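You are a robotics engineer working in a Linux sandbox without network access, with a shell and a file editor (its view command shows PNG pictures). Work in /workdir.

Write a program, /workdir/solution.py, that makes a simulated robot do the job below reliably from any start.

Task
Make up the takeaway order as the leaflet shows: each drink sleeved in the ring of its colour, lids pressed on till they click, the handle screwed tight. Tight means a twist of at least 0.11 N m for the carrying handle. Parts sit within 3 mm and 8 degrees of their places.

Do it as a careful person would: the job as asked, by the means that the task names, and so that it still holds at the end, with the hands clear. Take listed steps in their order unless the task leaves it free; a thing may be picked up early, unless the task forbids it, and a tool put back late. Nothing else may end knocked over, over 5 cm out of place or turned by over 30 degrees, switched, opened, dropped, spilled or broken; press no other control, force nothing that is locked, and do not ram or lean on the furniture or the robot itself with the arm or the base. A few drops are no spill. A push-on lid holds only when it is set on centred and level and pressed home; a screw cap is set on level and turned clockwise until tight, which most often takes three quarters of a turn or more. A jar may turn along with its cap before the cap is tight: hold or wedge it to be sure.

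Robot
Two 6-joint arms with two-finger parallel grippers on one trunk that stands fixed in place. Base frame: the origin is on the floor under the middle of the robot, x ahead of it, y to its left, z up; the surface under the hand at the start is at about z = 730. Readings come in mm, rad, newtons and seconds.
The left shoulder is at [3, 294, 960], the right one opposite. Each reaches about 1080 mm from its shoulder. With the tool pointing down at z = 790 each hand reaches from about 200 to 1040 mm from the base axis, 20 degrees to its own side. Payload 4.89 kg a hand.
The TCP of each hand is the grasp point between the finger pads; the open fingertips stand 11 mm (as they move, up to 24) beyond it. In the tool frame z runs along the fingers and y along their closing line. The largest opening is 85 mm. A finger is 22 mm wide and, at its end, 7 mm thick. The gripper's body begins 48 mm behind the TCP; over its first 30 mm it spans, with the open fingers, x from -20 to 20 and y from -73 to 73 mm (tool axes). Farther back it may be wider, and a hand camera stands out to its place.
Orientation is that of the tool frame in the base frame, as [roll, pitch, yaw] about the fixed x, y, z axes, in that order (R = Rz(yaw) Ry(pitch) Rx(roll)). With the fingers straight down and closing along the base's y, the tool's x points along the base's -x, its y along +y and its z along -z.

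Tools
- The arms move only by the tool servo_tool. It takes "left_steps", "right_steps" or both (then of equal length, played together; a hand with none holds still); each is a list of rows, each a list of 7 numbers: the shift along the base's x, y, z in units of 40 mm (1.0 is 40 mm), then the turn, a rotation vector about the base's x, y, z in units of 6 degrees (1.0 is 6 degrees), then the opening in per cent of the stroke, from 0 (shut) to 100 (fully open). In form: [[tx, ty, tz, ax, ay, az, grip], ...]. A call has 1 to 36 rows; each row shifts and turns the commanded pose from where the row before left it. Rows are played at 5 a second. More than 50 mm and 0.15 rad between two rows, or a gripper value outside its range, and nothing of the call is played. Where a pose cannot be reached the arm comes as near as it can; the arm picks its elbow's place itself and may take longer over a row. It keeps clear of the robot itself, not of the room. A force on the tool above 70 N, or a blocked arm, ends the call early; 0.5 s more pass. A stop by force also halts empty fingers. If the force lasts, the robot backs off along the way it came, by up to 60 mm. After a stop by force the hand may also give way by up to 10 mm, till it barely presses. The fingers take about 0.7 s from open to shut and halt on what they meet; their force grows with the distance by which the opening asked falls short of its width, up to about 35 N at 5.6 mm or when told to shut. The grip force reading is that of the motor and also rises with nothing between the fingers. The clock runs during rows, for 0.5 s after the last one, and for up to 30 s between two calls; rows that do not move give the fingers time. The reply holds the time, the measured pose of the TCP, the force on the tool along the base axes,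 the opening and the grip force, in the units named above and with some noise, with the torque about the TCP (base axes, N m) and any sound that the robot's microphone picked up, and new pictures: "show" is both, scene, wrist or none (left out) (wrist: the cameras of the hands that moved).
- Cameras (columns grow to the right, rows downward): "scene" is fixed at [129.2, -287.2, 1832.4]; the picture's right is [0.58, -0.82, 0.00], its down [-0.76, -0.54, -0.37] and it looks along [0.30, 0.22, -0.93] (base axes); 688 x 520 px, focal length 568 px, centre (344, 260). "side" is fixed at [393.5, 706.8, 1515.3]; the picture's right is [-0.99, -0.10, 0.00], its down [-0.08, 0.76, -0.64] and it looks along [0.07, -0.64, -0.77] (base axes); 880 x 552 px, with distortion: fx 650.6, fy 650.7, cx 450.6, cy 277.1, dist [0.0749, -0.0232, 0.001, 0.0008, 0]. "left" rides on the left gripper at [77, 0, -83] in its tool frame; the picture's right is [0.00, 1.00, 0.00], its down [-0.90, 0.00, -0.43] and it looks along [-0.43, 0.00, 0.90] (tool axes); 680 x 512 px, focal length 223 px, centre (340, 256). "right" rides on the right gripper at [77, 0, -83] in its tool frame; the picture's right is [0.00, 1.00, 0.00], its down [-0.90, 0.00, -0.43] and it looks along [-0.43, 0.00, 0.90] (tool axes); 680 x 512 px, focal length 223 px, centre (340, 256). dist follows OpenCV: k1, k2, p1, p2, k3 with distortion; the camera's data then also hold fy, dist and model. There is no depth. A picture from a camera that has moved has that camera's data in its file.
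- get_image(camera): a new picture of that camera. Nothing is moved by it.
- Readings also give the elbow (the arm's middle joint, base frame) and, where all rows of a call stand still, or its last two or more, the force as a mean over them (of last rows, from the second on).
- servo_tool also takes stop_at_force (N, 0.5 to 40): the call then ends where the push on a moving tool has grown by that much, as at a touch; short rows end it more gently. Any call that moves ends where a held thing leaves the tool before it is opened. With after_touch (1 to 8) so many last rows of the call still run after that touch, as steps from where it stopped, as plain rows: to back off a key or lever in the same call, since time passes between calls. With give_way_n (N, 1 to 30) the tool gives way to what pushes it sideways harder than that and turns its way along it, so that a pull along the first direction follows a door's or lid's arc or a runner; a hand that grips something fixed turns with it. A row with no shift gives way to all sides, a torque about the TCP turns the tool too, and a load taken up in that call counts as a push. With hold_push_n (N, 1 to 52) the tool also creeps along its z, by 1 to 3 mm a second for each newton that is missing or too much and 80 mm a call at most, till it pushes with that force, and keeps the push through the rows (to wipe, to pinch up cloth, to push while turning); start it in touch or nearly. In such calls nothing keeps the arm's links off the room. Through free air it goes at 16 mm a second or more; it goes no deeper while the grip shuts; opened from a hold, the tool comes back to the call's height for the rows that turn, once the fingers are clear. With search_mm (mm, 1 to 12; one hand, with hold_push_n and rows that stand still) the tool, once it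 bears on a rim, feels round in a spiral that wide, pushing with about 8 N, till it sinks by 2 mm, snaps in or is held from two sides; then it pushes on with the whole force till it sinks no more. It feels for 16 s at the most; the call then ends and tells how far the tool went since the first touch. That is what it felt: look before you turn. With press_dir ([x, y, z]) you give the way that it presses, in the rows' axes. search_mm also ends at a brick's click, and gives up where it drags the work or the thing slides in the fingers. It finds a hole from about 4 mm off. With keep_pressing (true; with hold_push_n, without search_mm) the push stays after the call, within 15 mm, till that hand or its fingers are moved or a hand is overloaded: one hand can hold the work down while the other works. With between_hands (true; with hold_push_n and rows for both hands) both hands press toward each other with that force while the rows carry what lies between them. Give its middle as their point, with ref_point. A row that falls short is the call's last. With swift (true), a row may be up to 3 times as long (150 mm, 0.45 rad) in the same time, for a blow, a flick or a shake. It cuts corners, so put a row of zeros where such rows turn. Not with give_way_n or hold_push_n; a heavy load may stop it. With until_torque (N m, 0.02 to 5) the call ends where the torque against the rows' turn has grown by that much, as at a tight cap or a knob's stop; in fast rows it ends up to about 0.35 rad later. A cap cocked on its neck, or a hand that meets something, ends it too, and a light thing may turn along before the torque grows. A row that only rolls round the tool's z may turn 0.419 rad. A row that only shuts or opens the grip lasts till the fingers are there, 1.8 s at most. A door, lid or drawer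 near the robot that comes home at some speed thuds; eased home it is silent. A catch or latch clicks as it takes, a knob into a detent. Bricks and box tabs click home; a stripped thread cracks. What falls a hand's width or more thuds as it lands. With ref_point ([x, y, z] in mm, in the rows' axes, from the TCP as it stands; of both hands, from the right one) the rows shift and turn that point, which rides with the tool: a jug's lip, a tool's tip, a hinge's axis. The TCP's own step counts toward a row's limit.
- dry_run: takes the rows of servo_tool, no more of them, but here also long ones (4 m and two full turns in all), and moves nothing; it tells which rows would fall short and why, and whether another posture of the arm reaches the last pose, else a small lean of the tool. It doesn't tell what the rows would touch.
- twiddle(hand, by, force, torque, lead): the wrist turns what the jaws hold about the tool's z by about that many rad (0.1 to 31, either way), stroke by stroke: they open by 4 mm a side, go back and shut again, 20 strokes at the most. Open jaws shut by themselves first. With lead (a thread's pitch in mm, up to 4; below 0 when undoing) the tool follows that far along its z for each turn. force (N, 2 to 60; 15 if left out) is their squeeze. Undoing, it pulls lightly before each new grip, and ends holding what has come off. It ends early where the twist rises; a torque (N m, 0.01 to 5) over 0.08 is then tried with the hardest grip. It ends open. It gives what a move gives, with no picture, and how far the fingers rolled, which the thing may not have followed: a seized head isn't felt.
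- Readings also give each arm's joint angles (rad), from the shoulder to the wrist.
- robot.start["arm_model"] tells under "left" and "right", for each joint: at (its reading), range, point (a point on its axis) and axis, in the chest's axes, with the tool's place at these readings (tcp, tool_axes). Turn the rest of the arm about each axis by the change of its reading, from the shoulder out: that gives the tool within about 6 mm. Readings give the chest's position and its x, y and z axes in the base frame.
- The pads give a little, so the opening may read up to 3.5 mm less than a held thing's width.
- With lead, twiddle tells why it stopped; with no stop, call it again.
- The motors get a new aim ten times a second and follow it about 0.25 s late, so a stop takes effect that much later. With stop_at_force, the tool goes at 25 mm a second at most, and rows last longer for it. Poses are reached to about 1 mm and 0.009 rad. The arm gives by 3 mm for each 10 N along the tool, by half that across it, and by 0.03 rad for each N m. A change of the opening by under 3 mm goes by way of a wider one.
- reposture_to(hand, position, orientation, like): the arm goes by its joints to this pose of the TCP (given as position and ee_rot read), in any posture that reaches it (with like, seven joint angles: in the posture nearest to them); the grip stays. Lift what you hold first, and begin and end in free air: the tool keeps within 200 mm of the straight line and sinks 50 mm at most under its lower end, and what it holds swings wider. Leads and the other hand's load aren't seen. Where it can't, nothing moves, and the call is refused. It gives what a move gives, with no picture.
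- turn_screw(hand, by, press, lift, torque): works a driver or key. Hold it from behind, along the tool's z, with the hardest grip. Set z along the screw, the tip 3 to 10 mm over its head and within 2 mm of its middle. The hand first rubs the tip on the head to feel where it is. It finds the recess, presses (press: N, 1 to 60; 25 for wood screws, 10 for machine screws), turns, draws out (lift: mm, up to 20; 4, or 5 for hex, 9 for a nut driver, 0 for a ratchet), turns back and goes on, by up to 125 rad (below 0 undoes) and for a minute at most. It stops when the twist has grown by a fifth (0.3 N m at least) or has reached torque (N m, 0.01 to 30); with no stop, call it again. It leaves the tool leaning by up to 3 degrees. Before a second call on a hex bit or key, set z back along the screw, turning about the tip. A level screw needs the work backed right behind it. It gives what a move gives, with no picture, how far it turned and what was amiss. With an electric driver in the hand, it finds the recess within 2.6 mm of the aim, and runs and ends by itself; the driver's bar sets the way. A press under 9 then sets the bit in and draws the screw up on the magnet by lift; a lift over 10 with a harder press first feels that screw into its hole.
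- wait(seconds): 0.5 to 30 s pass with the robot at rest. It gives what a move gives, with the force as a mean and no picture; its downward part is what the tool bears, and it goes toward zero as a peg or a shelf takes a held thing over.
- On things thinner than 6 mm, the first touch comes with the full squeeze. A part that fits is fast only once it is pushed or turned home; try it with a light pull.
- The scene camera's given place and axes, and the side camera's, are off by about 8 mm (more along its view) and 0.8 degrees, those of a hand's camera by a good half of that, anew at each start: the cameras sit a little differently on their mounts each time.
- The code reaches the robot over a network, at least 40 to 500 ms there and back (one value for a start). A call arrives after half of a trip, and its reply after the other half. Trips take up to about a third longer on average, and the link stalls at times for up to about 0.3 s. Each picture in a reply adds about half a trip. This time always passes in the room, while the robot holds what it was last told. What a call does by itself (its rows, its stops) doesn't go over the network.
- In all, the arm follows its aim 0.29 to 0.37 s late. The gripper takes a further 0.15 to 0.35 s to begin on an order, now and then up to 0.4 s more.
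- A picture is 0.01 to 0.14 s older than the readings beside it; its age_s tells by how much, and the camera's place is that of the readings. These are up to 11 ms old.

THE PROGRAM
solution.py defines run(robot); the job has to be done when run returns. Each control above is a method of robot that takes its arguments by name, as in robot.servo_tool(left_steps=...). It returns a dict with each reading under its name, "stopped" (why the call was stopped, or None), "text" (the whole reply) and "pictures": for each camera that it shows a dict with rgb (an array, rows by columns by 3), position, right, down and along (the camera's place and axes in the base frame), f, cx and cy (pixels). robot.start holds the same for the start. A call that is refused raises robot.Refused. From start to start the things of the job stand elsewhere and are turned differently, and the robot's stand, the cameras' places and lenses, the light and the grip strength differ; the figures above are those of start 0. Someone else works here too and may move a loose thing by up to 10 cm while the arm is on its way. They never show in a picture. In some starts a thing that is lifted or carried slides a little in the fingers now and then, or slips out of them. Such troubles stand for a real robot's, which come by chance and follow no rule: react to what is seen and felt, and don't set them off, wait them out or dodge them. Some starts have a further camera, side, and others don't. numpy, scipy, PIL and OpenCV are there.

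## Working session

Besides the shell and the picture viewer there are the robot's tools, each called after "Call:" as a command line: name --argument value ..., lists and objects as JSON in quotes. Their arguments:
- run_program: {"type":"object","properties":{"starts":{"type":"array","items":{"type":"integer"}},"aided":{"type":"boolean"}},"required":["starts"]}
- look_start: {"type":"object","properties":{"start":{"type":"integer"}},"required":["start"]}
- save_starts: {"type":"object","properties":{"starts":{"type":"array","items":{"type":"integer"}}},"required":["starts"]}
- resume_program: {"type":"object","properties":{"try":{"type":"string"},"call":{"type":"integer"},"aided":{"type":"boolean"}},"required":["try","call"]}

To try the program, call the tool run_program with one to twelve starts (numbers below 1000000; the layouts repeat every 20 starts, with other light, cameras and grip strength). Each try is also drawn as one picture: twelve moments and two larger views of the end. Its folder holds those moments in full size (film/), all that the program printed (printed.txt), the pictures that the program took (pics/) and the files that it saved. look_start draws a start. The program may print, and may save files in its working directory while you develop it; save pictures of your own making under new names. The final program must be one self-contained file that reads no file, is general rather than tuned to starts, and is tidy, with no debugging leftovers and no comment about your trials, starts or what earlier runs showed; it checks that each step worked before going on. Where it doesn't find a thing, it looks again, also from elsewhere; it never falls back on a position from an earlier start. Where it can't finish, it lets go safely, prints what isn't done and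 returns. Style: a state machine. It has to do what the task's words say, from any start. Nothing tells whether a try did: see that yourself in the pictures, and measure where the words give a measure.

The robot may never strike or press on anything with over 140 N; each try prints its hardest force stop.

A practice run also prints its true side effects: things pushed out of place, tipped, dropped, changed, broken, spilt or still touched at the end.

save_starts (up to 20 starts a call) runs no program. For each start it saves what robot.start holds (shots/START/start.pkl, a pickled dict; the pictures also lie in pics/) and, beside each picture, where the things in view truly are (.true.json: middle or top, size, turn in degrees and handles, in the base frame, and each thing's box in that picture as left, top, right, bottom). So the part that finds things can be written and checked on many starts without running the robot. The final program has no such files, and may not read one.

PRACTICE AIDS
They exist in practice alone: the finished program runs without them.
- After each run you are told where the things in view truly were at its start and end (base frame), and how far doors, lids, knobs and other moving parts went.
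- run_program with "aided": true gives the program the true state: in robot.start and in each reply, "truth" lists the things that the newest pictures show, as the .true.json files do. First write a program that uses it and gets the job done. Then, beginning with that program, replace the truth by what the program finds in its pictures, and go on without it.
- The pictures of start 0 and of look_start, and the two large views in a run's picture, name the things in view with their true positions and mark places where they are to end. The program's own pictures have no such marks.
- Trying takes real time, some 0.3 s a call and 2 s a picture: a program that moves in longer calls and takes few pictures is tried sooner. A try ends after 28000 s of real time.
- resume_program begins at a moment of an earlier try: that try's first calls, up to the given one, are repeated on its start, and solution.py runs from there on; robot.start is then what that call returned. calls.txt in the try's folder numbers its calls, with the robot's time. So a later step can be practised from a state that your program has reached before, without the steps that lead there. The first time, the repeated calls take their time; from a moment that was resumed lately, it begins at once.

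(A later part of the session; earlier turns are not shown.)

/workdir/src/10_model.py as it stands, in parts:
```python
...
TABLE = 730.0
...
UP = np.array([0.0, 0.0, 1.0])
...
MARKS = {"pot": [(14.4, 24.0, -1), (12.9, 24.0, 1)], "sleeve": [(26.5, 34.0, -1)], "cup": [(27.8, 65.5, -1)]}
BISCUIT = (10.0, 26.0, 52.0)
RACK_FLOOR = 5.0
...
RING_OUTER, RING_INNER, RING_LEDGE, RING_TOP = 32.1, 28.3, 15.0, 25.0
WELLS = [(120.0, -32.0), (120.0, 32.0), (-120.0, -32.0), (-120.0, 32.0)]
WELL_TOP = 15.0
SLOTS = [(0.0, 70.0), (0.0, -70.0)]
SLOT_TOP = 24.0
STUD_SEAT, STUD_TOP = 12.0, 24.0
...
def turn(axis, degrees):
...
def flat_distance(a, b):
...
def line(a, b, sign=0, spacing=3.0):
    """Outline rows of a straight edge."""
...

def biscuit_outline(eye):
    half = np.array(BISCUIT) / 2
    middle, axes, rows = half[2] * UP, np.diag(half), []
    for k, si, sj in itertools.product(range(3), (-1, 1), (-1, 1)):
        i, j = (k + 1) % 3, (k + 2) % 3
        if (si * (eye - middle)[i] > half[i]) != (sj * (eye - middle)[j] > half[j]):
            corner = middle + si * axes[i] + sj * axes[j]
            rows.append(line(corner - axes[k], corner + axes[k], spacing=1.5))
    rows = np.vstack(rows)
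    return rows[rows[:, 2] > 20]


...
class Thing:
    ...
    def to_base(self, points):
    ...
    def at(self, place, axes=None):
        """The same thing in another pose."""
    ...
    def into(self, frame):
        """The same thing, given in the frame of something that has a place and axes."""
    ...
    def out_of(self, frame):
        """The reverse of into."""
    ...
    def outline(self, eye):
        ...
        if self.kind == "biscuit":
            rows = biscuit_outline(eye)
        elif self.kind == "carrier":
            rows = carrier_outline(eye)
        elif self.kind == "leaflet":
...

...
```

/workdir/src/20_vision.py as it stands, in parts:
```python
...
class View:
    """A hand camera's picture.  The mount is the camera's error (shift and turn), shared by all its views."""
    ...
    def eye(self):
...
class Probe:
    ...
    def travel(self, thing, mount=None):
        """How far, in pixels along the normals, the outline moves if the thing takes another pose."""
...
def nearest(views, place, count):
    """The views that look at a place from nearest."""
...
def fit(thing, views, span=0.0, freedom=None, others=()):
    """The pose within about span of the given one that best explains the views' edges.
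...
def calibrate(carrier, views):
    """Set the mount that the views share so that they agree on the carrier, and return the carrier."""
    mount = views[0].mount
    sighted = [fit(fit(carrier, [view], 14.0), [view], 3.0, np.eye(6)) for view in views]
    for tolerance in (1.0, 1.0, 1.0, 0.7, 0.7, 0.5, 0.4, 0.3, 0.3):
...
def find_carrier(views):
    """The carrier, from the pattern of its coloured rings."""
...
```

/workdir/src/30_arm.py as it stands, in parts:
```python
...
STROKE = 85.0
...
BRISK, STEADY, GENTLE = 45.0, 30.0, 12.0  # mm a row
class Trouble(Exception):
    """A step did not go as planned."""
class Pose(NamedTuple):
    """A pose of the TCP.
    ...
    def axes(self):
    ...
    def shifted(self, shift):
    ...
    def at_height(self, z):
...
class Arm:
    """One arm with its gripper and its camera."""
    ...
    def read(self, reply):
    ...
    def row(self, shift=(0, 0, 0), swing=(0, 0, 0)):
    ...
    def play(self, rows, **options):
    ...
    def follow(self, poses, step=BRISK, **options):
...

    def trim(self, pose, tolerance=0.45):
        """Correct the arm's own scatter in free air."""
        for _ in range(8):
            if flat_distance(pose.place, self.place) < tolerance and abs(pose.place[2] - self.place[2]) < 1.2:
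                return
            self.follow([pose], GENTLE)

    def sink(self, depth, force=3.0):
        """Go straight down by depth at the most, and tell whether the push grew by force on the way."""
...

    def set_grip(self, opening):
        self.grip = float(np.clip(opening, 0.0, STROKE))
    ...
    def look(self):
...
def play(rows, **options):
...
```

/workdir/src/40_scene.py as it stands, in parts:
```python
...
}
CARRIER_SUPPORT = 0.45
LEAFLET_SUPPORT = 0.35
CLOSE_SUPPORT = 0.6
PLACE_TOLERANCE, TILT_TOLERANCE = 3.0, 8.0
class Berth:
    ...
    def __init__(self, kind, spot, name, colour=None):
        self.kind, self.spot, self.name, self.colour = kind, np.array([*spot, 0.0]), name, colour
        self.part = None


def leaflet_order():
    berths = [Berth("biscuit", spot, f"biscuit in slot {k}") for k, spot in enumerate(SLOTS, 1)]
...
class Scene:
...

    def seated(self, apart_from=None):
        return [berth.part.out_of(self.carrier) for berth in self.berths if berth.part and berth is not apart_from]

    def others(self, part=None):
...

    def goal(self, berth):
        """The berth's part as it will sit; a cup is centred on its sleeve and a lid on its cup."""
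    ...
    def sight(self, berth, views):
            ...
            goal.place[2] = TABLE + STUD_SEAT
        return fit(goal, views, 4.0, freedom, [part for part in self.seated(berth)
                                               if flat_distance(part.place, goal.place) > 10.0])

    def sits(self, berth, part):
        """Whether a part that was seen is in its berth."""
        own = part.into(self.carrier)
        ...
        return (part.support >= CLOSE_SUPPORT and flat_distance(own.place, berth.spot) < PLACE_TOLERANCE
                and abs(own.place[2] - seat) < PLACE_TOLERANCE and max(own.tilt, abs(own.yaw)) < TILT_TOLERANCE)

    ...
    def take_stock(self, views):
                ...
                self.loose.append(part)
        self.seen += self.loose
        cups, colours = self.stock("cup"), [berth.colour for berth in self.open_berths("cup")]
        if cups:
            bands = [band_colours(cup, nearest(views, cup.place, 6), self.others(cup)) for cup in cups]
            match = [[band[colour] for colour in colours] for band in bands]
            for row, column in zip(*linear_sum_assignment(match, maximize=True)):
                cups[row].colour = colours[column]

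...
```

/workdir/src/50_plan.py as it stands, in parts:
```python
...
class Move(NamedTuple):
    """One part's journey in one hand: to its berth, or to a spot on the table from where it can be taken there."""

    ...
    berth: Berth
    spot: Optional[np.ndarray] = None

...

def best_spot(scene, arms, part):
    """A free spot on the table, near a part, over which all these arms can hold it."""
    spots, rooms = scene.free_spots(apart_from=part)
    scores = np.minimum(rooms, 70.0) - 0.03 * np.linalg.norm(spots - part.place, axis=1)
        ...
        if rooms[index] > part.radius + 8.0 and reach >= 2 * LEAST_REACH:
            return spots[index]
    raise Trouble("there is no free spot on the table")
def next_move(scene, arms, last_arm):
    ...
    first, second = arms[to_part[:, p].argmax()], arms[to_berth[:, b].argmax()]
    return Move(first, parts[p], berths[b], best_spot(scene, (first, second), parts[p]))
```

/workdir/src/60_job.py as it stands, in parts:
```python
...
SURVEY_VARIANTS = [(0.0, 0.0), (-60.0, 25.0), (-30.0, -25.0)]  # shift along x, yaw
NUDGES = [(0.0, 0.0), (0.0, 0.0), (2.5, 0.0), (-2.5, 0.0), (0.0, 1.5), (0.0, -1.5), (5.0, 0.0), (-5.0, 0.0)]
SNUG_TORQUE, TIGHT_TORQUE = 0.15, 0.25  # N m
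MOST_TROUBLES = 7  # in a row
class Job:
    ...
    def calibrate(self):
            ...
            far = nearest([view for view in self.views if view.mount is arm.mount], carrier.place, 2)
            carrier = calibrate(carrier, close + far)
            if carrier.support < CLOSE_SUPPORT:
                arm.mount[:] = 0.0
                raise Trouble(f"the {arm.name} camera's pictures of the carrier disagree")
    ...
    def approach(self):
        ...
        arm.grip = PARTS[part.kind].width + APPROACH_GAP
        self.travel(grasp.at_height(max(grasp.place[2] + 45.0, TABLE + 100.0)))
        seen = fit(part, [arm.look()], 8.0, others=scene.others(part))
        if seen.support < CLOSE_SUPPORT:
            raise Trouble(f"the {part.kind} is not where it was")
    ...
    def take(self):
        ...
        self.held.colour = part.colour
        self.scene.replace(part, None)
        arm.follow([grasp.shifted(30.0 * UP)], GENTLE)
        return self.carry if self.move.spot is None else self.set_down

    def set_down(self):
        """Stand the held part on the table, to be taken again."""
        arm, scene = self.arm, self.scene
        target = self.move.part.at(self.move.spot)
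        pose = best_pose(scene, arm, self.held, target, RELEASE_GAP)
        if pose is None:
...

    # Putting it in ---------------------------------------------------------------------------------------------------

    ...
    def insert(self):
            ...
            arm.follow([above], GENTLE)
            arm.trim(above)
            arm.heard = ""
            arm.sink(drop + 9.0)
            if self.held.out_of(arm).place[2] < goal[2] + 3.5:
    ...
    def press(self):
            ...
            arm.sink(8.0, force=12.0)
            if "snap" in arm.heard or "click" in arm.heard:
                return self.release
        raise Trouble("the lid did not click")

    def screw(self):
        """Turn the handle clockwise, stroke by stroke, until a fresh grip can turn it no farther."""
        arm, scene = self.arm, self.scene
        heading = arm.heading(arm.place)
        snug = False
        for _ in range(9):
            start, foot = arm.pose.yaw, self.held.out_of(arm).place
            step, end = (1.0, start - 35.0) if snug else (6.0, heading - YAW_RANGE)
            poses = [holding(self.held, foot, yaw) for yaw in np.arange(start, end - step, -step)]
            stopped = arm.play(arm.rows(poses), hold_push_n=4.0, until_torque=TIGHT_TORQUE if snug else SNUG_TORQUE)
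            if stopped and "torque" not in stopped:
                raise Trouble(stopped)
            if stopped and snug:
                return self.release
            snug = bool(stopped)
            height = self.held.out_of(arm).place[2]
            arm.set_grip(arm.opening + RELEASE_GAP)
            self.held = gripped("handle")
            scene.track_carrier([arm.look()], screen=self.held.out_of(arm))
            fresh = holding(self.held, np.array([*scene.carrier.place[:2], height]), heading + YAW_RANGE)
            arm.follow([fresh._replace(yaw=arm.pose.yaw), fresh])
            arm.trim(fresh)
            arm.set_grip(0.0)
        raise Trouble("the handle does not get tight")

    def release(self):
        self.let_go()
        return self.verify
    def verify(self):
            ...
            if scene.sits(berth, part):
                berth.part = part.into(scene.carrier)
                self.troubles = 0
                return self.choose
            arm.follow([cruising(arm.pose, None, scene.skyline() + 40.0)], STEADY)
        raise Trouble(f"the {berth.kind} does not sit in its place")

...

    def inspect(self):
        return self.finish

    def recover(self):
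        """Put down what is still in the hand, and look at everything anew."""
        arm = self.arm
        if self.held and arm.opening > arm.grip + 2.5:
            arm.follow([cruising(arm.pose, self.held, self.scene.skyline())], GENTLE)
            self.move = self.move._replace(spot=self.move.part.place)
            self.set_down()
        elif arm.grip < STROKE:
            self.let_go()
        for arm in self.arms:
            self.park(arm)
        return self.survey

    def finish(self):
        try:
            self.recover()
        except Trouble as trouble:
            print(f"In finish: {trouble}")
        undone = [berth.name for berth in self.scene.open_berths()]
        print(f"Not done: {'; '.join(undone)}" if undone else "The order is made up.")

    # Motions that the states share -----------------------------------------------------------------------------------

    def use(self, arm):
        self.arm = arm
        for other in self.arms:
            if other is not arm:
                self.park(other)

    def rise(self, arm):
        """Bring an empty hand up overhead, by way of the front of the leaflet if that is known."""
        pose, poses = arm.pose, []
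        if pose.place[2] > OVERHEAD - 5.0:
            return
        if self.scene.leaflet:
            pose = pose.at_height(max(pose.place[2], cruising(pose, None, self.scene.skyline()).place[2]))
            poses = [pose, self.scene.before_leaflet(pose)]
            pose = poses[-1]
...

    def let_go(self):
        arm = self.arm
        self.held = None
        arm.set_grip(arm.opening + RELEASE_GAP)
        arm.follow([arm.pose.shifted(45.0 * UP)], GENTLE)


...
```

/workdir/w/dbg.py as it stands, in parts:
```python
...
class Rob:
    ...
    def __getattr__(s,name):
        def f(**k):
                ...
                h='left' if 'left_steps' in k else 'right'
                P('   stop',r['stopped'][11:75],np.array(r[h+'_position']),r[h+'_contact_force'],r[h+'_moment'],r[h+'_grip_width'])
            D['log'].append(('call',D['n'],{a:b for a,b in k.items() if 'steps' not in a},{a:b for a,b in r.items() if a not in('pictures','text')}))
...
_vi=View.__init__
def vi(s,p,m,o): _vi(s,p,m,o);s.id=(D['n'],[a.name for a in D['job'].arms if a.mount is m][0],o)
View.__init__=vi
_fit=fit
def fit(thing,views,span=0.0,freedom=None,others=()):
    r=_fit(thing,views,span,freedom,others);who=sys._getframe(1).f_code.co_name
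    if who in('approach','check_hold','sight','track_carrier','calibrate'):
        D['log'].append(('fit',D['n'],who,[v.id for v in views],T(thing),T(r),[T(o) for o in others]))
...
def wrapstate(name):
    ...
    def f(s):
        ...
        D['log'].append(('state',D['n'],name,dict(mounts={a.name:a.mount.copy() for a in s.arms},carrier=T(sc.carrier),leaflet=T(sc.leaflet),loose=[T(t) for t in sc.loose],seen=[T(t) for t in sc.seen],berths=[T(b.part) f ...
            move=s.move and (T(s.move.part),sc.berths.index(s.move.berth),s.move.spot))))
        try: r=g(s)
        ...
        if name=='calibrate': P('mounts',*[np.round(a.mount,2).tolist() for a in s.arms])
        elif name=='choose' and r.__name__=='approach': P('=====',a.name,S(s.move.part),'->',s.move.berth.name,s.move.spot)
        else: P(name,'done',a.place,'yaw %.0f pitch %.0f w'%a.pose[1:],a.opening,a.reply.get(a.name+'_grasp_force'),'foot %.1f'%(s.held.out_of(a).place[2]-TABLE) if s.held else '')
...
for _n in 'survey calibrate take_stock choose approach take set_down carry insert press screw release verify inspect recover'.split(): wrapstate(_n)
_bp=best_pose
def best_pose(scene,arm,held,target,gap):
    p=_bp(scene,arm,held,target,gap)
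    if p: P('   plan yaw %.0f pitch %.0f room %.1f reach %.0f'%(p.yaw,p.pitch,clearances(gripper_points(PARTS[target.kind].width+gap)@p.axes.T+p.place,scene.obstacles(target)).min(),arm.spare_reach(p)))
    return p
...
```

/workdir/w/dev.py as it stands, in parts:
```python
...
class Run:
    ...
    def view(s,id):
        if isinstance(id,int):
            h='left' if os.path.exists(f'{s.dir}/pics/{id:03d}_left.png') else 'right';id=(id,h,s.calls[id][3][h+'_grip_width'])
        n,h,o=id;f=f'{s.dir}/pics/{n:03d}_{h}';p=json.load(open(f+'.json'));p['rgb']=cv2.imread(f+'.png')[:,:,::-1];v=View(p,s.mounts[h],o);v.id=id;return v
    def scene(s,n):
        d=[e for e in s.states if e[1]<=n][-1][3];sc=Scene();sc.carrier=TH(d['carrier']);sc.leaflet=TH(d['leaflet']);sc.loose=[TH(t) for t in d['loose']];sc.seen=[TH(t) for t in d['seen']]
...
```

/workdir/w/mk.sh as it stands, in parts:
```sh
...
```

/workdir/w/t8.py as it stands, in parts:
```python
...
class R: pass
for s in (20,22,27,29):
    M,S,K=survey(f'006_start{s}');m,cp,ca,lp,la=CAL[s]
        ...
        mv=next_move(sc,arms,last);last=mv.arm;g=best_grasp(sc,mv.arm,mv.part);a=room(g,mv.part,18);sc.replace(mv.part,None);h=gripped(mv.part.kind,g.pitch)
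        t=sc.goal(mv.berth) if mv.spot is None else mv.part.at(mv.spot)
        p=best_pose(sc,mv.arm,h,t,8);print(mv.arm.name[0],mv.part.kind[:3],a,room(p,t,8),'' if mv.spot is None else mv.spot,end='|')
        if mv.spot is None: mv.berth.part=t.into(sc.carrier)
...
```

```bash
cd /workdir/w && python3 - <<'E'
from ed import rep
rep('10_model.py','BISCUIT = (10.0, 26.0, 52.0)','BISCUIT = (8.0, 25.0, 52.0)',
'WELLS = [(120.0, -32.0), (120.0, 32.0), (-120.0, -32.0), (-120.0, 32.0)]','WELLS = [(122.0, -32.0), (122.0, 32.0), (-122.0, -32.0), (-122.0, 32.0)]',
'SLOT_TOP = 24.0','SLOT_TOP = 21.0',
'''def biscuit_outline(eye):
''','''def biscuit_outline(eye):
    """The silhouette and the visible short edges, which get more points as they alone tell much when seen edge-on."""
''','''        if (si * (eye - middle)[i] > half[i]) != (sj * (eye - middle)[j] > half[j]):
            corner = middle + si * axes[i] + sj * axes[j]
            rows.append(line(corner - axes[k], corner + axes[k], spacing=1.5))
    rows = np.vstack(rows)
    return rows[rows[:, 2] > 20]
''','''        faces = int(si * (eye - middle)[i] > half[i]) + int(sj * (eye - middle)[j] > half[j])
        if faces == 1 or (faces == 2 and k == 0):
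            corner = middle + si * axes[i] + sj * axes[j]
            rows.append(line(corner - 0.85 * axes[k], corner + 0.85 * axes[k], spacing=1.5 if k else 0.6))
    return np.vstack(rows)
''','''            rows = biscuit_outline(eye)
''','''            rows = biscuit_outline(eye)
            rows = rows[self.to_base(rows[:, :3])[:, 2] > TABLE + SLOT_TOP + 4.0]
''')
rep('20_vision.py','''    mount = views[0].mount
    sighted''','''    mount = views[0].mount
    sighted''')
rep('30_arm.py','''    def trim(self, pose, tolerance=0.45):
        """Correct the arm's own scatter in free air."""
        for _ in range(8):
            if flat_distance(pose.place, self.place) < tolerance and abs(pose.place[2] - self.place[2]) < 1.2:
                return
''','''    def trim(self, pose, point=np.zeros(3), tolerance=0.4):
        """Correct the arm's own scatter in free air, as it shows at a point of the tool frame."""
        for slack in tolerance + 0.08 * np.arange(8):
            error = pose.place - self.place + (pose.axes - self.axes) @ point
            if math.hypot(*error[:2]) < slack and abs(error[2]) < 1.3:
                return
''','''    def set_grip(''','''    def twist(self, centre, degrees, step, torque, **options):
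        """Turn about the vertical through a point, and tell whether the torque grew by so much on the way."""
        count = max(1, math.ceil(abs(degrees) / step))
        path = [turn("z", angle) @ (self.place - centre) for angle in np.linspace(0.0, degrees, count + 1)]
        rows = [self.row(shift, degrees / count * UP) for shift in np.diff(path, axis=0)]
        stopped = self.play(rows, until_torque=torque, **options)
        if stopped and "torque" not in stopped:
            raise Trouble(stopped)
        return stopped is not None

    def torque(self):
        """The steady torque on the tool about the vertical."""
        readings = []
        for _ in range(3):
            self.read(self.robot.wait(seconds=0.5))
            readings.append(self.reply[f"{self.name}_moment"][2])
        return float(np.mean(readings))

    def set_grip(''')
s=open('/workdir/src/60_job.py').read()
a=s.index('    def screw(self):');b=s.index('    def release(self):')
s=s[:a]+'''    def screw(self):
        """Turn the handle clockwise, stroke by stroke, till it is snug, and then on till the twist shows it tight."""
        arm, scene = self.arm, self.scene
        handle, self.held = self.held.out_of(arm), None
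        scene.replace(None, handle)
        heading = arm.heading(handle.place)
        arm.set_grip(0.0)
        snug = False
        for _ in range(8):
            if snug:
                if arm.twist(handle.place, -30.0, 1.0, 2 * TIGHT_TORQUE) or arm.torque() > TIGHT_TORQUE:
                    self.move.berth.fastened = True
                    return self.release
                snug = False
            else:
                stroke = heading - YAW_RANGE - arm.pose.yaw
                snug = arm.twist(handle.place, stroke, 6.0, TIGHT_TORQUE, hold_push_n=4.0) or arm.torque() > TIGHT_TORQUE
            arm.set_grip(arm.opening + RELEASE_GAP)
            if not scene.track_carrier([arm.look()]):
                raise Trouble("the carrier has moved")
            fresh = holding(gripped("handle"), scene.carrier.place + STUD_SEAT * UP, heading + YAW_RANGE * (not snug))
            arm.follow([fresh._replace(yaw=arm.pose.yaw), fresh])
            arm.trim(fresh, tolerance=0.6)
            arm.set_grip(0.0)
        raise Trouble("the handle does not get tight")

'''+s[b:]
a=s.index('    def inspect(self):');b=s.index('    # Motions that')
s=s[:a]+'''    def inspect(self):
        """Look at the finished order from all sides; a part that has left its place is done again."""
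        arm, scene = self.arm, self.scene
        views = []
        for swing in (-100.0, 0.0, 100.0):
            self.travel(Pose(scene.carrier.place + 200.0 * UP, arm.heading(scene.carrier.place) + swing))
            views.append(arm.look())
        scene.track_carrier(views)
        for berth in scene.berths:
            if berth.kind not in ("sleeve", "cup") and not scene.sits(berth, scene.sight(berth, views)):
                berth.part, berth.fastened = None, False
                raise Trouble(f"a {berth.kind} has left its place")
        return self.finish

    def recover(self):
        """Put down what is still in the hand, and look at everything anew."""
        arm, scene = self.arm, self.scene
        if self.held and arm.opening > arm.grip + 2.5:
            part = self.move.part
            arm.follow([cruising(arm.pose, self.held, scene.skyline())], GENTLE)
            self.put_down(part if scene.on_open_table(part.place) else resting_place(scene, [arm], part))
        elif arm.grip < STROKE:
            self.let_go()
        for arm in self.arms:
            self.park(arm)
        return self.survey

    def finish(self):
        """Leave both hands empty and clear, and report."""
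        for way_out in (self.recover, self.abandon):
            try:
                way_out()
                break
            except Trouble as trouble:
                print(f"In finish: {trouble}")
        undone = [berth.name for berth in self.scene.open_berths()]
        print(f"Not done: {'; '.join(undone)}" if undone else "The order is made up.")

    def abandon(self):
        """Lower what is held until something bears it, and leave it there."""
        if self.held:
            self.arm.sink(self.held.out_of(self.arm).place[2] - TABLE + 5.0)
        self.let_go()

'''+s[b:]
a=s.index('    def set_down(self):');b=s.index('    # Putting it in')
s=s[:a]+'''    def set_down(self):
        self.put_down(self.move.stopover)
        return self.choose

'''+s[b:]
s=s.replace('''    def let_go(self):
        arm = self.arm
        self.held = None
        arm.set_grip(arm.opening + RELEASE_GAP)
        arm.follow([arm.pose.shifted(45.0 * UP)], GENTLE)
''','''    def put_down(self, target):
        """Stand the held part as the target stands, to be taken again."""
        arm, scene = self.arm, self.scene
        pose = best_pose(scene, arm, self.held, target, RELEASE_GAP)
        if pose is None:
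            raise Trouble("the free spot is out of reach")
        self.travel(cruising(pose, self.held, scene.skyline()))
        self.check_hold(arm.look())
        pose = holding(self.held, target.place + 25.0 * UP, pose.yaw)
        arm.follow([pose], GENTLE, stop_at_force=5.0)
        arm.trim(pose, self.held.place)
        arm.sink(32.0)
        if self.held.out_of(arm).place[2] > target.place[2] + 8.0:
            raise Trouble(f"the {target.kind} met something before it stood")
        scene.replace(None, target)
        self.let_go()

    def let_go(self):
        arm = self.arm
        self.held = None
        arm.set_grip(arm.opening + RELEASE_GAP)
        if arm.place[2] < TABLE + 170.0:
            arm.follow([arm.pose.shifted(45.0 * UP)], GENTLE)
''')
open('/workdir/src/60_job.py','w').write(s)
rep('60_job.py','SNUG_TORQUE, TIGHT_TORQUE = 0.15, 0.25  # N m','TIGHT_TORQUE = 0.15  # N m; 0.11 is asked for',
'NUDGES = [(0.0, 0.0), (0.0, 0.0), (2.5, 0.0), (-2.5, 0.0), (0.0, 1.5), (0.0, -1.5), (5.0, 0.0), (-5.0, 0.0)]',
'NUDGES = [(0.0, 0.0), (0.0, 0.0), (1.5, 0.0), (-1.5, 0.0), (0.0, 1.2), (0.0, -1.2), (3.0, 0.0), (-3.0, 0.0)]',
'''            carrier = calibrate(carrier, close + far)
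''','''            carrier = calibrate(calibrate(carrier, far), close + far)
''','if carrier.support < CLOSE_SUPPORT:\n                arm.mount','if carrier.support < CALIBRATED_SUPPORT:\n                arm.mount',
'''        self.travel(grasp.at_height(max(grasp.place[2] + 45.0, TABLE + 100.0)))
        seen = fit(part, [arm.look()], 8.0, others=scene.others(part))
''','''        hover = grasp.at_height(max(grasp.place[2] + 45.0, TABLE + 100.0))
        views = []
        if part.kind == "biscuit":  # From the pose in which it is taken it is only seen edge-on.
            askew = hover.yaw + math.copysign(65.0, arm.heading(part.place) - hover.yaw)
            self.travel(cruising(hover._replace(yaw=askew), None, scene.skyline()))
            views.append(arm.look())
        self.travel(hover)
        seen = fit(part, views + [arm.look()], 8.0, others=scene.around(part))
''','self.carry if self.move.spot is None else self.set_down','self.set_down if self.move.stopover else self.carry',
'''        self.scene.replace(part, None)
        arm.follow''','''        self.scene.replace(part, None)
        arm.heard = ""
        if part.kind in FASTENED and self.scene.sits(self.move.berth, part, slack=4.0):
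            return self.press if part.kind == "lid" else self.screw
        arm.follow''','arm.trim(above)','arm.trim(above, self.held.place)','''            arm.heard = ""
            arm.sink(drop''','''            arm.sink(drop''',
'''            if "snap" in arm.heard or "click" in arm.heard:
''','''            if "snap" in arm.heard or "click" in arm.heard:
                self.move.berth.fastened = True
''','''        raise Trouble(f"the {berth.kind} does not sit in its place")''','''        raise Trouble(f"the {berth.kind} does not sit in its place")''',
'''                berth.part = part.into(scene.carrier)
''','''                scene.settle(berth, part)
''')
rep('50_plan.py','spot: Optional[np.ndarray] = None','stopover: Optional[Thing] = None','or to a spot on the table from where','or to a stopover on the table from where',
'''def best_spot(scene, arms, part):
    """A free spot on the table, near a part, over which all these arms can hold it."""
''','''def resting_place(scene, arms, part):
    """The part as it could stand nearby, where all these arms can hold it; a biscuit needs its rack."""
    if part.kind == "biscuit":
        for place in reversed([thing for thing in scene.seen if thing.kind == "biscuit"]):
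            if all(flat_distance(place.place, other.place) > 30.0 for other in scene.others()):
                return place
''','return spots[index]','return part.at(spots[index], np.eye(3))','best_spot(scene, (first','resting_place(scene, (first')
rep('40_scene.py','''CARRIER_SUPPORT = 0.45
''','''FASTENED = ("handle", "lid")
CARRIER_SUPPORT = 0.45
CALIBRATED_SUPPORT = 0.72
''','''        self.part = None

''','''        self.part = None
        self.fastened = False

''','''    def goal(self, berth):''','''    def around(self, part):
        """The things that may hide a part: all but those right under it."""
        return [other for other in self.others() if flat_distance(other.place, part.place) > 10.0]

    def settle(self, berth, part):
        berth.part = part.into(self.carrier)
        self.loose = [other for other in self.loose if flat_distance(other.place, part.place) > 10.0]

    def goal(self, berth):''','''freedom, [part for part in self.seated(berth)
                                               if flat_distance(part.place, goal.place) > 10.0])''','''freedom, self.around(goal))''',
'''    def seated(self, apart_from=None):
        return [berth.part.out_of(self.carrier) for berth in self.berths if berth.part and berth is not apart_from]''','''    def seated(self):
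        return [berth.part.out_of(self.carrier) for berth in self.berths if berth.part]''',
'''    def sits(self, berth, part):
        """Whether a part that was seen is in its berth."""''','''    def sits(self, berth, part, slack=0.0):
        """Whether a part that was seen is in its berth, or no more than slack above it."""''',
'abs(own.place[2] - seat) < PLACE_TOLERANCE and max(own.tilt, abs(own.yaw)) < TILT_TOLERANCE)','''abs(own.place[2] - seat) < PLACE_TOLERANCE + slack
                and max(own.tilt, abs(own.yaw)) < TILT_TOLERANCE)''',
'''        self.seen += self.loose
''','''        self.seen += self.loose
        for berth in self.open_berths(self.open_berths()[0].kind) if self.open_berths() else []:
            if len(self.stock(berth.kind)) < len(self.open_berths(berth.kind)):
                part = self.sight(berth, nearest(views, self.carrier.place, 6))
                if part.support >= CLOSE_SUPPORT:
                    self.loose.append(part)
''')
s=open('dbg.py').read()
s=s.replace("s.move.spot))))","T(s.move.stopover)))))").replace("s.move.berth.name,s.move.spot)","s.move.berth.name,s.move.stopover and s.move.stopover.place)")
s=s.replace("if a.mount is m][0],o)\n","if a.mount is m][0],o);D['log'].append(('pic',s.id,{k:v for k,v in p.items() if k!='rgb'},cv2.imencode('.png',s.rgb,[cv2.IMWRITE_PNG_COMPRESSION,1])[1]))\n").replace(",'track_carrier','calibrate'):",",'track_carrier') or (who=='calibrate' and len(views)>2):")
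s=s.replace("_bp=best_pose","""_tq=Arm.torque
def tq(s):
    r=_tq(s);P('   torque %.3f yaw %.1f z %.1f'%(r,s.pose.yaw,s.place[2]));return r
Arm.torque=tq
_bp=best_pose""").replace("scene.obstacles(target)).min()","(lambda d:d[np.linalg.norm(d[:,:2]-target.place[:2],axis=1)>10])(scene.obstacles(target))).min()").replace("r['stopped'][11:75]","r['stopped'][11:85].replace('the force on the tool changed by as much as was asked','touch')")
open('dbg.py','w').write(s)
s=open('dev.py').read()
a=s.index("        if isinstance(id,int):");b=s.index("    def scene(")
s=s[:a]+"""        n=id if isinstance(id,int) else id[0];_,id,p,png=[e for e in s.log if e[0]=='pic' and e[1][0]==n][0]
        v=View(dict(p,rgb=cv2.imdecode(png,1)),s.mounts[id[1]],id[2]);v.id=id;return v
"""+s[b:]
open('dev.py','w').write(s)
E
cat > t13.py <<'E'
from dev import *
CAL=pickle.load(open('cals.pkl','rb'))
for s in range(20,30):
    M,S,K=survey(f'006_start{s}');c=find_carrier(S)
    for h in M:
        far=nearest([v for v in S if v.mount is M[h]],c.place,2);c1=calibrate(c,far);m1=M[h].copy();c=calibrate(c1,K[h]+far);print(s,h,m1,M[h],'%.2f'%abs(M[h]-CAL[s][0][h]).max(),'%.2f'%c.support)
L=mont.load('007_start0');M=np.array([-1.26,-2.23,6.35,0.07,0.31,-0.06]);ims=[]
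for tag,h,p,o,pl,ax in L:
    if tag in('biscuit_lift','biscuit_over'):
        v=View(p,M,o);t=gripped('biscuit');t=t.at(pl+ax@t.place,ax@t.axes);x,y,z=ax.T
        u=fit(t,[v],8,np.array([[*x,0,0,0],[*z,0,0,0],[*y,0,0,0],[0,0,0,*y]]));print((u.place-t.place)@ax,u.tilt,u.support);ims.append(crop(v,u,4,50))
mont.grid(ims,3,'a.png')
E
python3 t13.py
```

```text
20 left [-0.04 -1.18  3.23 -0.07  0.22  0.2 ] [-0.84  1.24  4.43 -0.01  0.2   0.2 ] 0.05 0.97
20 right [-0.24 -2.47  3.51  0.04 -0.02  0.01] [-1.06 -3.17  2.69  0.08 -0.13 -0.05] 0.09 0.97
21 left [ 0.03 -0.21  0.42 -0.76 -0.02 -0.54] [-0.86 -1.85 -0.88 -0.59 -0.02 -0.46] 0.09 0.97
21 right [ 0.33  0.82 -3.15 -0.1   0.06  0.17] [ 2.6   4.17 -2.03 -0.   -0.06  0.15] 0.18 0.97
22 left [-0.26  0.88 -1.14 -0.47  0.2   0.01] [-4.43 -2.33 -2.27 -0.24  0.17 -0.03] 0.00 0.96
22 right [-0.26  1.35 -4.25 -0.09 -0.44  0.29] [ 0.27  0.13 -4.66 -0.07 -0.49  0.27] 0.00 0.96
23 left [ 0.13 -1.27  2.86 -0.   -0.27 -0.43] [-4.07  1.64  4.38  0.11 -0.32 -0.46] 0.00 0.95
23 right [-0.01  1.18 -1.5  -0.35  0.2  -0.26] [ 0.8   3.01 -0.67 -0.33  0.19 -0.26] 0.00 0.97
24 left [-0.19 -1.39  4.43 -0.13 -0.66  0.1 ] [-1.54 -6.73  2.17  0.04 -0.77  0.15] 0.04 0.95
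24 right [ 0.17 -0.9   1.61 -0.42 -0.01 -0.1 ] [-3.66 -2.26 -0.85 -0.17 -0.31 -0.43] 0.14 0.94
25 left [ 0.39 -1.1   5.17 -0.43  0.55  0.15] [-1.9   0.31  6.12 -0.45  0.54  0.11] 0.09 0.97
25 right [ 0.47 -0.52  1.51  0.32 -0.18 -0.05] [-2.29 -3.97  0.43  0.35 -0.14 -0.04] 0.03 0.98
26 left [ 0.54 -1.07  6.52 -0.23 -0.05 -0.43] [-6.48 -2.86  5.5  -0.21  0.   -0.5 ] 0.31 0.97
26 right [-0.02 -1.71  5.58  0.25  0.1   0.58] [-1.39  1.43  7.67  0.36  0.14  0.45] 0.13 0.95
27 left [ 0.03 -0.44  1.85  0.09 -0.02 -0.2 ] [-3.06  1.76  3.63  0.29 -0.14 -0.24] 0.00 0.95
27 right [-0.28 -1.47  6.55 -0.21  0.2   0.12] [-1.66  3.17  8.35 -0.24  0.12  0.11] 0.00 0.97
28 left [-0.6  -1.08  4.31  0.32 -0.12 -0.15] [ 0.62 -3.71  2.87  0.38 -0.09 -0.1 ] 0.00 0.98
28 right [-0.55 -0.48  0.86  0.06  0.09  0.  ] [ 0.91  3.36  2.36  0.04  0.02 -0.04] 0.00 0.96
29 left [ 0.99 -0.89  4.02  0.33  0.07  0.3 ] [-1.51 -2.16  3.69  0.4   0.01  0.28] 0.00 0.95
29 right [-0.16  1.67 -7.38 -0.24  0.42 -0.08] [-1.51  6.43 -5.34 -0.13  0.42 -0.33] 0.00 0.94
[-3.5   0.25  2.97] 0.5593162449923584 0.7723561695643834
[-2.42 -0.11  1.85] 0.3316111162197472 0.8497294107479836
```

```bash
cd /workdir/w && sed -i 's/mv.spot is None/not mv.stopover/g; s/mv.part.at(mv.spot)/mv.stopover/; s/else mv.spot/else mv.stopover.place/; s/for s in (20,22,27,29)/for s in (22,)/' t8.py && python3 t8.py | cut -c1-200 && sh mk.sh
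```

```text
22
l bis -5/0:27 2/0:13 |l bis -6/0:44 2/0:13 |l pot 20/0:79 76/0:31 |r pot 81/0:42 103/0:32 |r pot 19/0:64 52/0:16 |l pot -4/15:45 -88/15:43 [935. 465. 730.]|l pot 21/0:41 -42/0:18 |r han -4/0:65 26/0:7
```

Call:
run_program --starts '[61,63,69,70,71,78]'

```text
start 61: the program ran to its end; ended at 1952 s after 1097 calls; force stops 0; side effects: none; picture: runs/012_start61/film.png
truly, at the start (base frame, mm): cup carrier middle [660.0, 25.0, 742.0], turned -91.0 degrees; cup sleeve middle [823.0, 504.0, 747.0], turned 78.0 degrees; espresso cup middle [625.0, -318.0, 763.0], turned 134.0 degrees; cream pot middle [649.0, 254.0, 742.0], turned -163.0 degrees; cup sleeve middle [554.0, -197.0, 747.0], turned 42.0 degrees; decaf cup middle [763.0, 288.0, 763.0], turned 11.0 degrees; cream pot middle [747.0, -173.0, 742.0], turned -18.0 degrees; cup sleeve middle [636.0, 398.0, 747.0], turned -29.0 degrees; macchiato cup middle [562.0, 237.0, 763.0], turned -148.0 degrees; cream pot middle [555.0, 382.0, 742.0], turned 105.0 degrees; cup sleeve middle [794.0, -282.0, 747.0], turned -102.0 degrees; mocha cup middle [457.0, -113.0, 763.0], turned -134.0 degrees; cream pot middle [444.0, -244.0, 742.0], turned -57.0 degrees; wrapped biscuit middle [505.0, 117.0, 761.0], turned -118.0 degrees; wrapped biscuit middle [468.0, 46.0, 761.0], turned -118.0 degrees; sip lid middle [461.0, 278.0, 738.0], turned 68.0 degrees
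truly, at the end (base frame, mm): cup carrier middle [660.0, 26.0, 742.0], turned -91.0 degrees; cup sleeve middle [708.0, 77.0, 762.0], turned -33.0 degrees; espresso cup middle [708.0, 77.0, 770.0], turned -136.0 degrees; cream pot middle [694.0, 147.0, 749.0], turned 114.0 degrees; cup sleeve middle [611.0, -25.0, 762.0], turned 138.0 degrees; decaf cup middle [707.0, -27.0, 770.0], turned -79.0 degrees; cream pot middle [689.0, -96.0, 749.0], turned 54.0 degrees; cup sleeve middle [613.0, 79.0, 762.0], turned 46.0 degrees; macchiato cup middle [613.0, 78.0, 770.0], turned 123.0 degrees; cream pot middle [630.0, 149.0, 749.0], turned 135.0 degrees; cup sleeve middle [707.0, -28.0, 762.0], turned -17.0 degrees; mocha cup middle [611.0, -25.0, 770.0], turned -63.0 degrees; cream pot middle [626.0, -95.0, 749.0], turned -136.0 degrees; wrapped biscuit middle [730.0, 24.0, 763.0], turned -91.0 degrees; wrapped biscuit middle [590.0, 28.0, 763.0], turned -91.0 degrees; sip lid middle [613.0, 78.0, 807.0], turned 47.0 degrees
In verify: the handle does not sit in its place
In insert: the lid does not go in
In inspect: a biscuit has left its place
In take: stopped in row 3 (left hand): the force on the tool changed by as much as was asked; the commanded po
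In insert: the biscuit does not go in
In insert: the biscuit does not go in
In insert: the biscuit does not go in
The order is made up.

start 63: the program ran to its end; ended at 1332 s after 718 calls; force stops 0; side effects: none; picture: runs/012_start63/film.png
truly, at the start (base frame, mm): cup carrier middle [556.0, 33.0, 742.0], turned -93.0 degrees; cup sleeve middle [449.0, 253.0, 747.0], turned 143.0 degrees; espresso cup middle [643.0, -326.0, 763.0], turned -89.0 degrees; cream pot middle [345.0, 305.0, 742.0], turned -171.0 degrees; cup sleeve middle [732.0, -331.0, 747.0], turned -53.0 degrees; decaf cup middle [611.0, 326.0, 763.0], turned -14.0 degrees; cream pot middle [580.0, -437.0, 742.0], turned -159.0 degrees; cup sleeve middle [367.0, 466.0, 747.0], turned -25.0 degrees; macchiato cup middle [516.0, 381.0, 763.0], turned 102.0 degrees; cream pot middle [570.0, 241.0, 742.0], turned 108.0 degrees; cup sleeve middle [484.0, -320.0, 747.0], turned 82.0 degrees; mocha cup middle [621.0, -202.0, 763.0], turned -71.0 degrees; cream pot middle [456.0, -398.0, 742.0], turned -70.0 degrees; wrapped biscuit middle [377.0, 50.0, 761.0], turned -106.0 degrees; wrapped biscuit middle [354.0, -27.0, 761.0], turned -106.0 degrees; sip lid middle [764.0, 368.0, 738.0], turned 167.0 degrees
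truly, at the end (base frame, mm): cup carrier middle [556.0, 34.0, 742.0], turned -93.0 degrees; cup sleeve middle [511.0, 88.0, 762.0], turned 50.0 degrees; espresso cup middle [607.0, 84.0, 770.0], turned 2.0 degrees; cream pot middle [531.0, 158.0, 749.0], turned -135.0 degrees; cup sleeve middle [602.0, -20.0, 762.0], turned 26.0 degrees; decaf cup middle [602.0, -20.0, 770.0], turned -111.0 degrees; cream pot middle [581.0, -89.0, 749.0], turned -133.0 degrees; cup sleeve middle [607.0, 84.0, 762.0], turned -154.0 degrees; macchiato cup middle [511.0, 88.0, 770.0], turned -3.0 degrees; cream pot middle [595.0, 154.0, 749.0], turned -15.0 degrees; cup sleeve middle [506.0, -15.0, 762.0], turned -4.0 degrees; mocha cup middle [506.0, -14.0, 770.0], turned 45.0 degrees; cream pot middle [517.0, -86.0, 749.0], turned -41.0 degrees; wrapped biscuit middle [487.0, 38.0, 763.0], turned -93.0 degrees; wrapped biscuit middle [627.0, 30.0, 763.0], turned -93.0 degrees; sip lid middle [607.0, 84.0, 807.0], turned 170.0 degrees
In insert: the biscuit does not go in
In verify: the handle does not sit in its place
In inspect: a handle has left its place
The order is made up.

start 69: the program ran to its end; ended at 1042 s after 515 calls; force stops 0; side effects: none; picture: runs/012_start69/film.png
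truly, at the start (base frame, mm): cup carrier middle [695.0, 30.0, 742.0], turned -90.0 degrees; cup sleeve middle [621.0, 283.0, 747.0], turned -13.0 degrees; espresso cup middle [769.0, -453.0, 763.0], turned 145.0 degrees; cream pot middle [648.0, 501.0, 742.0], turned -5.0 degrees; cup sleeve middle [817.0, -174.0, 747.0], turned -63.0 degrees; decaf cup middle [775.0, 312.0, 763.0], turned 148.0 degrees; cream pot middle [483.0, -193.0, 742.0], turned -10.0 degrees; cup sleeve middle [749.0, 454.0, 747.0], turned -122.0 degrees; macchiato cup middle [994.0, 327.0, 763.0], turned -102.0 degrees; cream pot middle [700.0, 222.0, 742.0], turned -12.0 degrees; cup sleeve middle [523.0, -92.0, 747.0], turned -45.0 degrees; mocha cup middle [667.0, -427.0, 763.0], turned 169.0 degrees; cream pot middle [607.0, -218.0, 742.0], turned 78.0 degrees; wrapped biscuit middle [490.0, 87.0, 761.0], turned -89.0 degrees; wrapped biscuit middle [491.0, 7.0, 761.0], turned -89.0 degrees; sip lid middle [527.0, 211.0, 738.0], turned 166.0 degrees
truly, at the end (base frame, mm): cup carrier middle [695.0, 30.0, 742.0], turned -90.0 degrees; cup sleeve middle [647.0, 81.0, 762.0], turned -107.0 degrees; espresso cup middle [742.0, 83.0, 770.0], turned -108.0 degrees; cream pot middle [663.0, 151.0, 749.0], turned 22.0 degrees; cup sleeve middle [743.0, -22.0, 762.0], turned 19.0 degrees; decaf cup middle [744.0, -22.0, 770.0], turned 58.0 degrees; cream pot middle [663.0, -91.0, 749.0], turned 80.0 degrees; cup sleeve middle [742.0, 82.0, 762.0], turned 133.0 degrees; macchiato cup middle [646.0, 82.0, 770.0], turned -18.0 degrees; cream pot middle [727.0, 152.0, 749.0], turned -92.0 degrees; cup sleeve middle [646.0, -22.0, 762.0], turned -152.0 degrees; mocha cup middle [646.0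, -21.0, 770.0], turned 96.0 degrees; cream pot middle [727.0, -92.0, 749.0], turned 66.0 degrees; wrapped biscuit middle [766.0, 30.0, 763.0], turned -90.0 degrees; wrapped biscuit middle [625.0, 30.0, 763.0], turned -90.0 degrees; sip lid middle [646.0, 82.0, 807.0], turned 156.0 degrees
In take: the fingers missed the pot
The order is made up.

start 70: the program ran to its end; ended at 1614 s after 804 calls; force stops 0; side effects: none; picture: runs/012_start70/film.png
truly, at the start (base frame, mm): cup carrier middle [672.0, 21.0, 742.0], turned -89.0 degrees; cup sleeve middle [686.0, 222.0, 747.0], turned 80.0 degrees; espresso cup middle [731.0, -327.0, 763.0], turned 126.0 degrees; cream pot middle [552.0, 431.0, 742.0], turned 78.0 degrees; cup sleeve middle [896.0, -371.0, 747.0], turned -47.0 degrees; decaf cup middle [781.0, 246.0, 763.0], turned -104.0 degrees; cream pot middle [514.0, -189.0, 742.0], turned 124.0 degrees; cup sleeve middle [786.0, 478.0, 747.0], turned -144.0 degrees; macchiato cup middle [515.0, 288.0, 763.0], turned 46.0 degrees; cream pot middle [951.0, 278.0, 742.0], turned -110.0 degrees; cup sleeve middle [685.0, -189.0, 747.0], turned 123.0 degrees; mocha cup middle [828.0, -5.0, 763.0], turned -84.0 degrees; cream pot middle [625.0, -322.0, 742.0], turned -25.0 degrees; wrapped biscuit middle [520.0, 20.0, 761.0], turned -84.0 degrees; wrapped biscuit middle [529.0, -60.0, 761.0], turned -84.0 degrees; sip lid middle [657.0, 318.0, 738.0], turned -118.0 degrees
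truly, at the end (base frame, mm): cup carrier middle [673.0, 17.0, 742.0], turned -90.0 degrees; cup sleeve middle [624.0, 68.0, 762.0], turned 15.0 degrees; espresso cup middle [721.0, 69.0, 770.0], turned -134.0 degrees; cream pot middle [640.0, 138.0, 749.0], turned -149.0 degrees; cup sleeve middle [721.0, -35.0, 762.0], turned 35.0 degrees; decaf cup middle [722.0, -35.0, 770.0], turned 170.0 degrees; cream pot middle [641.0, -105.0, 749.0], turned 144.0 degrees; cup sleeve middle [721.0, 69.0, 762.0], turned -66.0 degrees; macchiato cup middle [624.0, 68.0, 770.0], turned 134.0 degrees; cream pot middle [703.0, 139.0, 749.0], turned -62.0 degrees; cup sleeve middle [626.0, -36.0, 762.0], turned 138.0 degrees; mocha cup middle [626.0, -36.0, 770.0], turned -10.0 degrees; cream pot middle [706.0, -105.0, 749.0], turned 23.0 degrees; wrapped biscuit middle [603.0, 17.0, 763.0], turned -90.0 degrees; wrapped biscuit middle [743.0, 17.0, 763.0], turned -90.0 degrees; sip lid middle [721.0, 69.0, 807.0], turned -113.0 degrees
In verify: the handle does not sit in its place
In carry: stopped in row 11 (right hand): the held thing left the tool; the commanded pose is now the measured
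In insert: the cup does not go in
The order is made up.

start 71: the program ran to its end; ended at 1320 s after 671 calls; force stops 0; side effects: none; picture: runs/012_start71/film.png
truly, at the start (base frame, mm): cup carrier middle [741.0, -16.0, 742.0], turned -81.0 degrees; cup sleeve middle [689.0, 234.0, 747.0], turned -64.0 degrees; espresso cup middle [945.0, -348.0, 763.0], turned -103.0 degrees; cream pot middle [552.0, 16.0, 742.0], turned 93.0 degrees; cup sleeve middle [651.0, -355.0, 747.0], turned -130.0 degrees; decaf cup middle [862.0, 280.0, 763.0], turned -79.0 degrees; cream pot middle [545.0, -287.0, 742.0], turned 129.0 degrees; cup sleeve middle [766.0, 378.0, 747.0], turned 160.0 degrees; macchiato cup middle [646.0, 505.0, 763.0], turned -94.0 degrees; cream pot middle [506.0, 285.0, 742.0], turned -47.0 degrees; cup sleeve middle [618.0, -519.0, 747.0], turned 3.0 degrees; mocha cup middle [787.0, -317.0, 763.0], turned 14.0 degrees; cream pot middle [797.0, -435.0, 742.0], turned -100.0 degrees; wrapped biscuit middle [485.0, -7.0, 761.0], turned -86.0 degrees; wrapped biscuit middle [490.0, -87.0, 761.0], turned -86.0 degrees; sip lid middle [500.0, 176.0, 738.0], turned -43.0 degrees
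truly, at the end (base frame, mm): cup carrier middle [742.0, -17.0, 742.0], turned -82.0 degrees; cup sleeve middle [688.0, 28.0, 762.0], turned -141.0 degrees; espresso cup middle [782.0, 42.0, 770.0], turned -1.0 degrees; cream pot middle [694.0, 99.0, 749.0], turned 29.0 degrees; cup sleeve middle [702.0, -75.0, 762.0], turned 159.0 degrees; decaf cup middle [798.0, -62.0, 770.0], turned -155.0 degrees; cream pot middle [728.0, -141.0, 749.0], turned 6.0 degrees; cup sleeve middle [782.0, 42.0, 762.0], turned 70.0 degrees; macchiato cup middle [688.0, 28.0, 770.0], turned 169.0 degrees; cream pot middle [757.0, 109.0, 749.0], turned -157.0 degrees; cup sleeve middle [798.0, -61.0, 762.0], turned -58.0 degrees; mocha cup middle [701.0, -75.0, 770.0], turned 112.0 degrees; cream pot middle [791.0, -132.0, 749.0], turned -8.0 degrees; wrapped biscuit middle [812.0, -7.0, 763.0], turned -82.0 degrees; wrapped biscuit middle [673.0, -26.0, 763.0], turned -82.0 degrees; sip lid middle [688.0, 28.0, 807.0], turned -50.0 degrees
In approach: the sleeve is not where it was
In carry: stopped in row 10 (right hand): the held thing left the tool; the commanded pose is now the measured
In carry: stopped in row 1 (left hand): the held thing left the tool; the commanded pose is now the measured o
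In carry: stopped in row 8 (left hand): the held thing left the tool; the commanded pose is now the measured o
In carry: stopped in row 4 (left hand): the held thing left the tool; the commanded pose is now the measured o
The order is made up.

start 78: the program ran to its end; ended at 1248 s after 618 calls; force stops 0; side effects: none; picture: runs/012_start78/film.png
truly, at the start (base frame, mm): cup carrier middle [743.0, 78.0, 742.0], turned -92.0 degrees; cup sleeve middle [752.0, 570.0, 747.0], turned -134.0 degrees; espresso cup middle [942.0, -200.0, 763.0], turned -46.0 degrees; cream pot middle [713.0, 279.0, 742.0], turned 65.0 degrees; cup sleeve middle [576.0, -430.0, 747.0], turned -13.0 degrees; decaf cup middle [848.0, 291.0, 763.0], turned -150.0 degrees; cream pot middle [752.0, -131.0, 742.0], turned 78.0 degrees; cup sleeve middle [744.0, 459.0, 747.0], turned -180.0 degrees; macchiato cup middle [943.0, 451.0, 763.0], turned 71.0 degrees; cream pot middle [626.0, 366.0, 742.0], turned 95.0 degrees; cup sleeve middle [845.0, -167.0, 747.0], turned -71.0 degrees; mocha cup middle [650.0, -133.0, 763.0], turned 61.0 degrees; cream pot middle [986.0, -316.0, 742.0], turned 148.0 degrees; wrapped biscuit middle [578.0, 188.0, 761.0], turned -94.0 degrees; wrapped biscuit middle [572.0, 109.0, 761.0], turned -94.0 degrees; sip lid middle [543.0, 372.0, 738.0], turned 58.0 degrees
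truly, at the end (base frame, mm): cup carrier middle [743.0, 79.0, 742.0], turned -92.0 degrees; cup sleeve middle [793.0, 129.0, 762.0], turned 112.0 degrees; espresso cup middle [792.0, 129.0, 770.0], turned 65.0 degrees; cream pot middle [780.0, 200.0, 749.0], turned -11.0 degrees; cup sleeve middle [693.0, 30.0, 762.0], turned 94.0 degrees; decaf cup middle [790.0, 26.0, 770.0], turned 121.0 degrees; cream pot middle [707.0, -41.0, 749.0], turned 163.0 degrees; cup sleeve middle [697.0, 133.0, 762.0], turned 37.0 degrees; macchiato cup middle [697.0, 133.0, 770.0], turned 71.0 degrees; cream pot middle [716.0, 202.0, 749.0], turned 142.0 degrees; cup sleeve middle [790.0, 26.0, 762.0], turned -172.0 degrees; mocha cup middle [693.0, 30.0, 770.0], turned 137.0 degrees; cream pot middle [770.0, -44.0, 749.0], turned -142.0 degrees; wrapped biscuit middle [814.0, 77.0, 763.0], turned -92.0 degrees; wrapped biscuit middle [674.0, 82.0, 763.0], turned -92.0 degrees; sip lid middle [697.0, 133.0, 807.0], turned 35.0 degrees
In carry: stopped in row 17 (left hand): the held thing left the tool; the commanded pose is now the measured 
In insert: the cup does not go in
The order is made up.
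```

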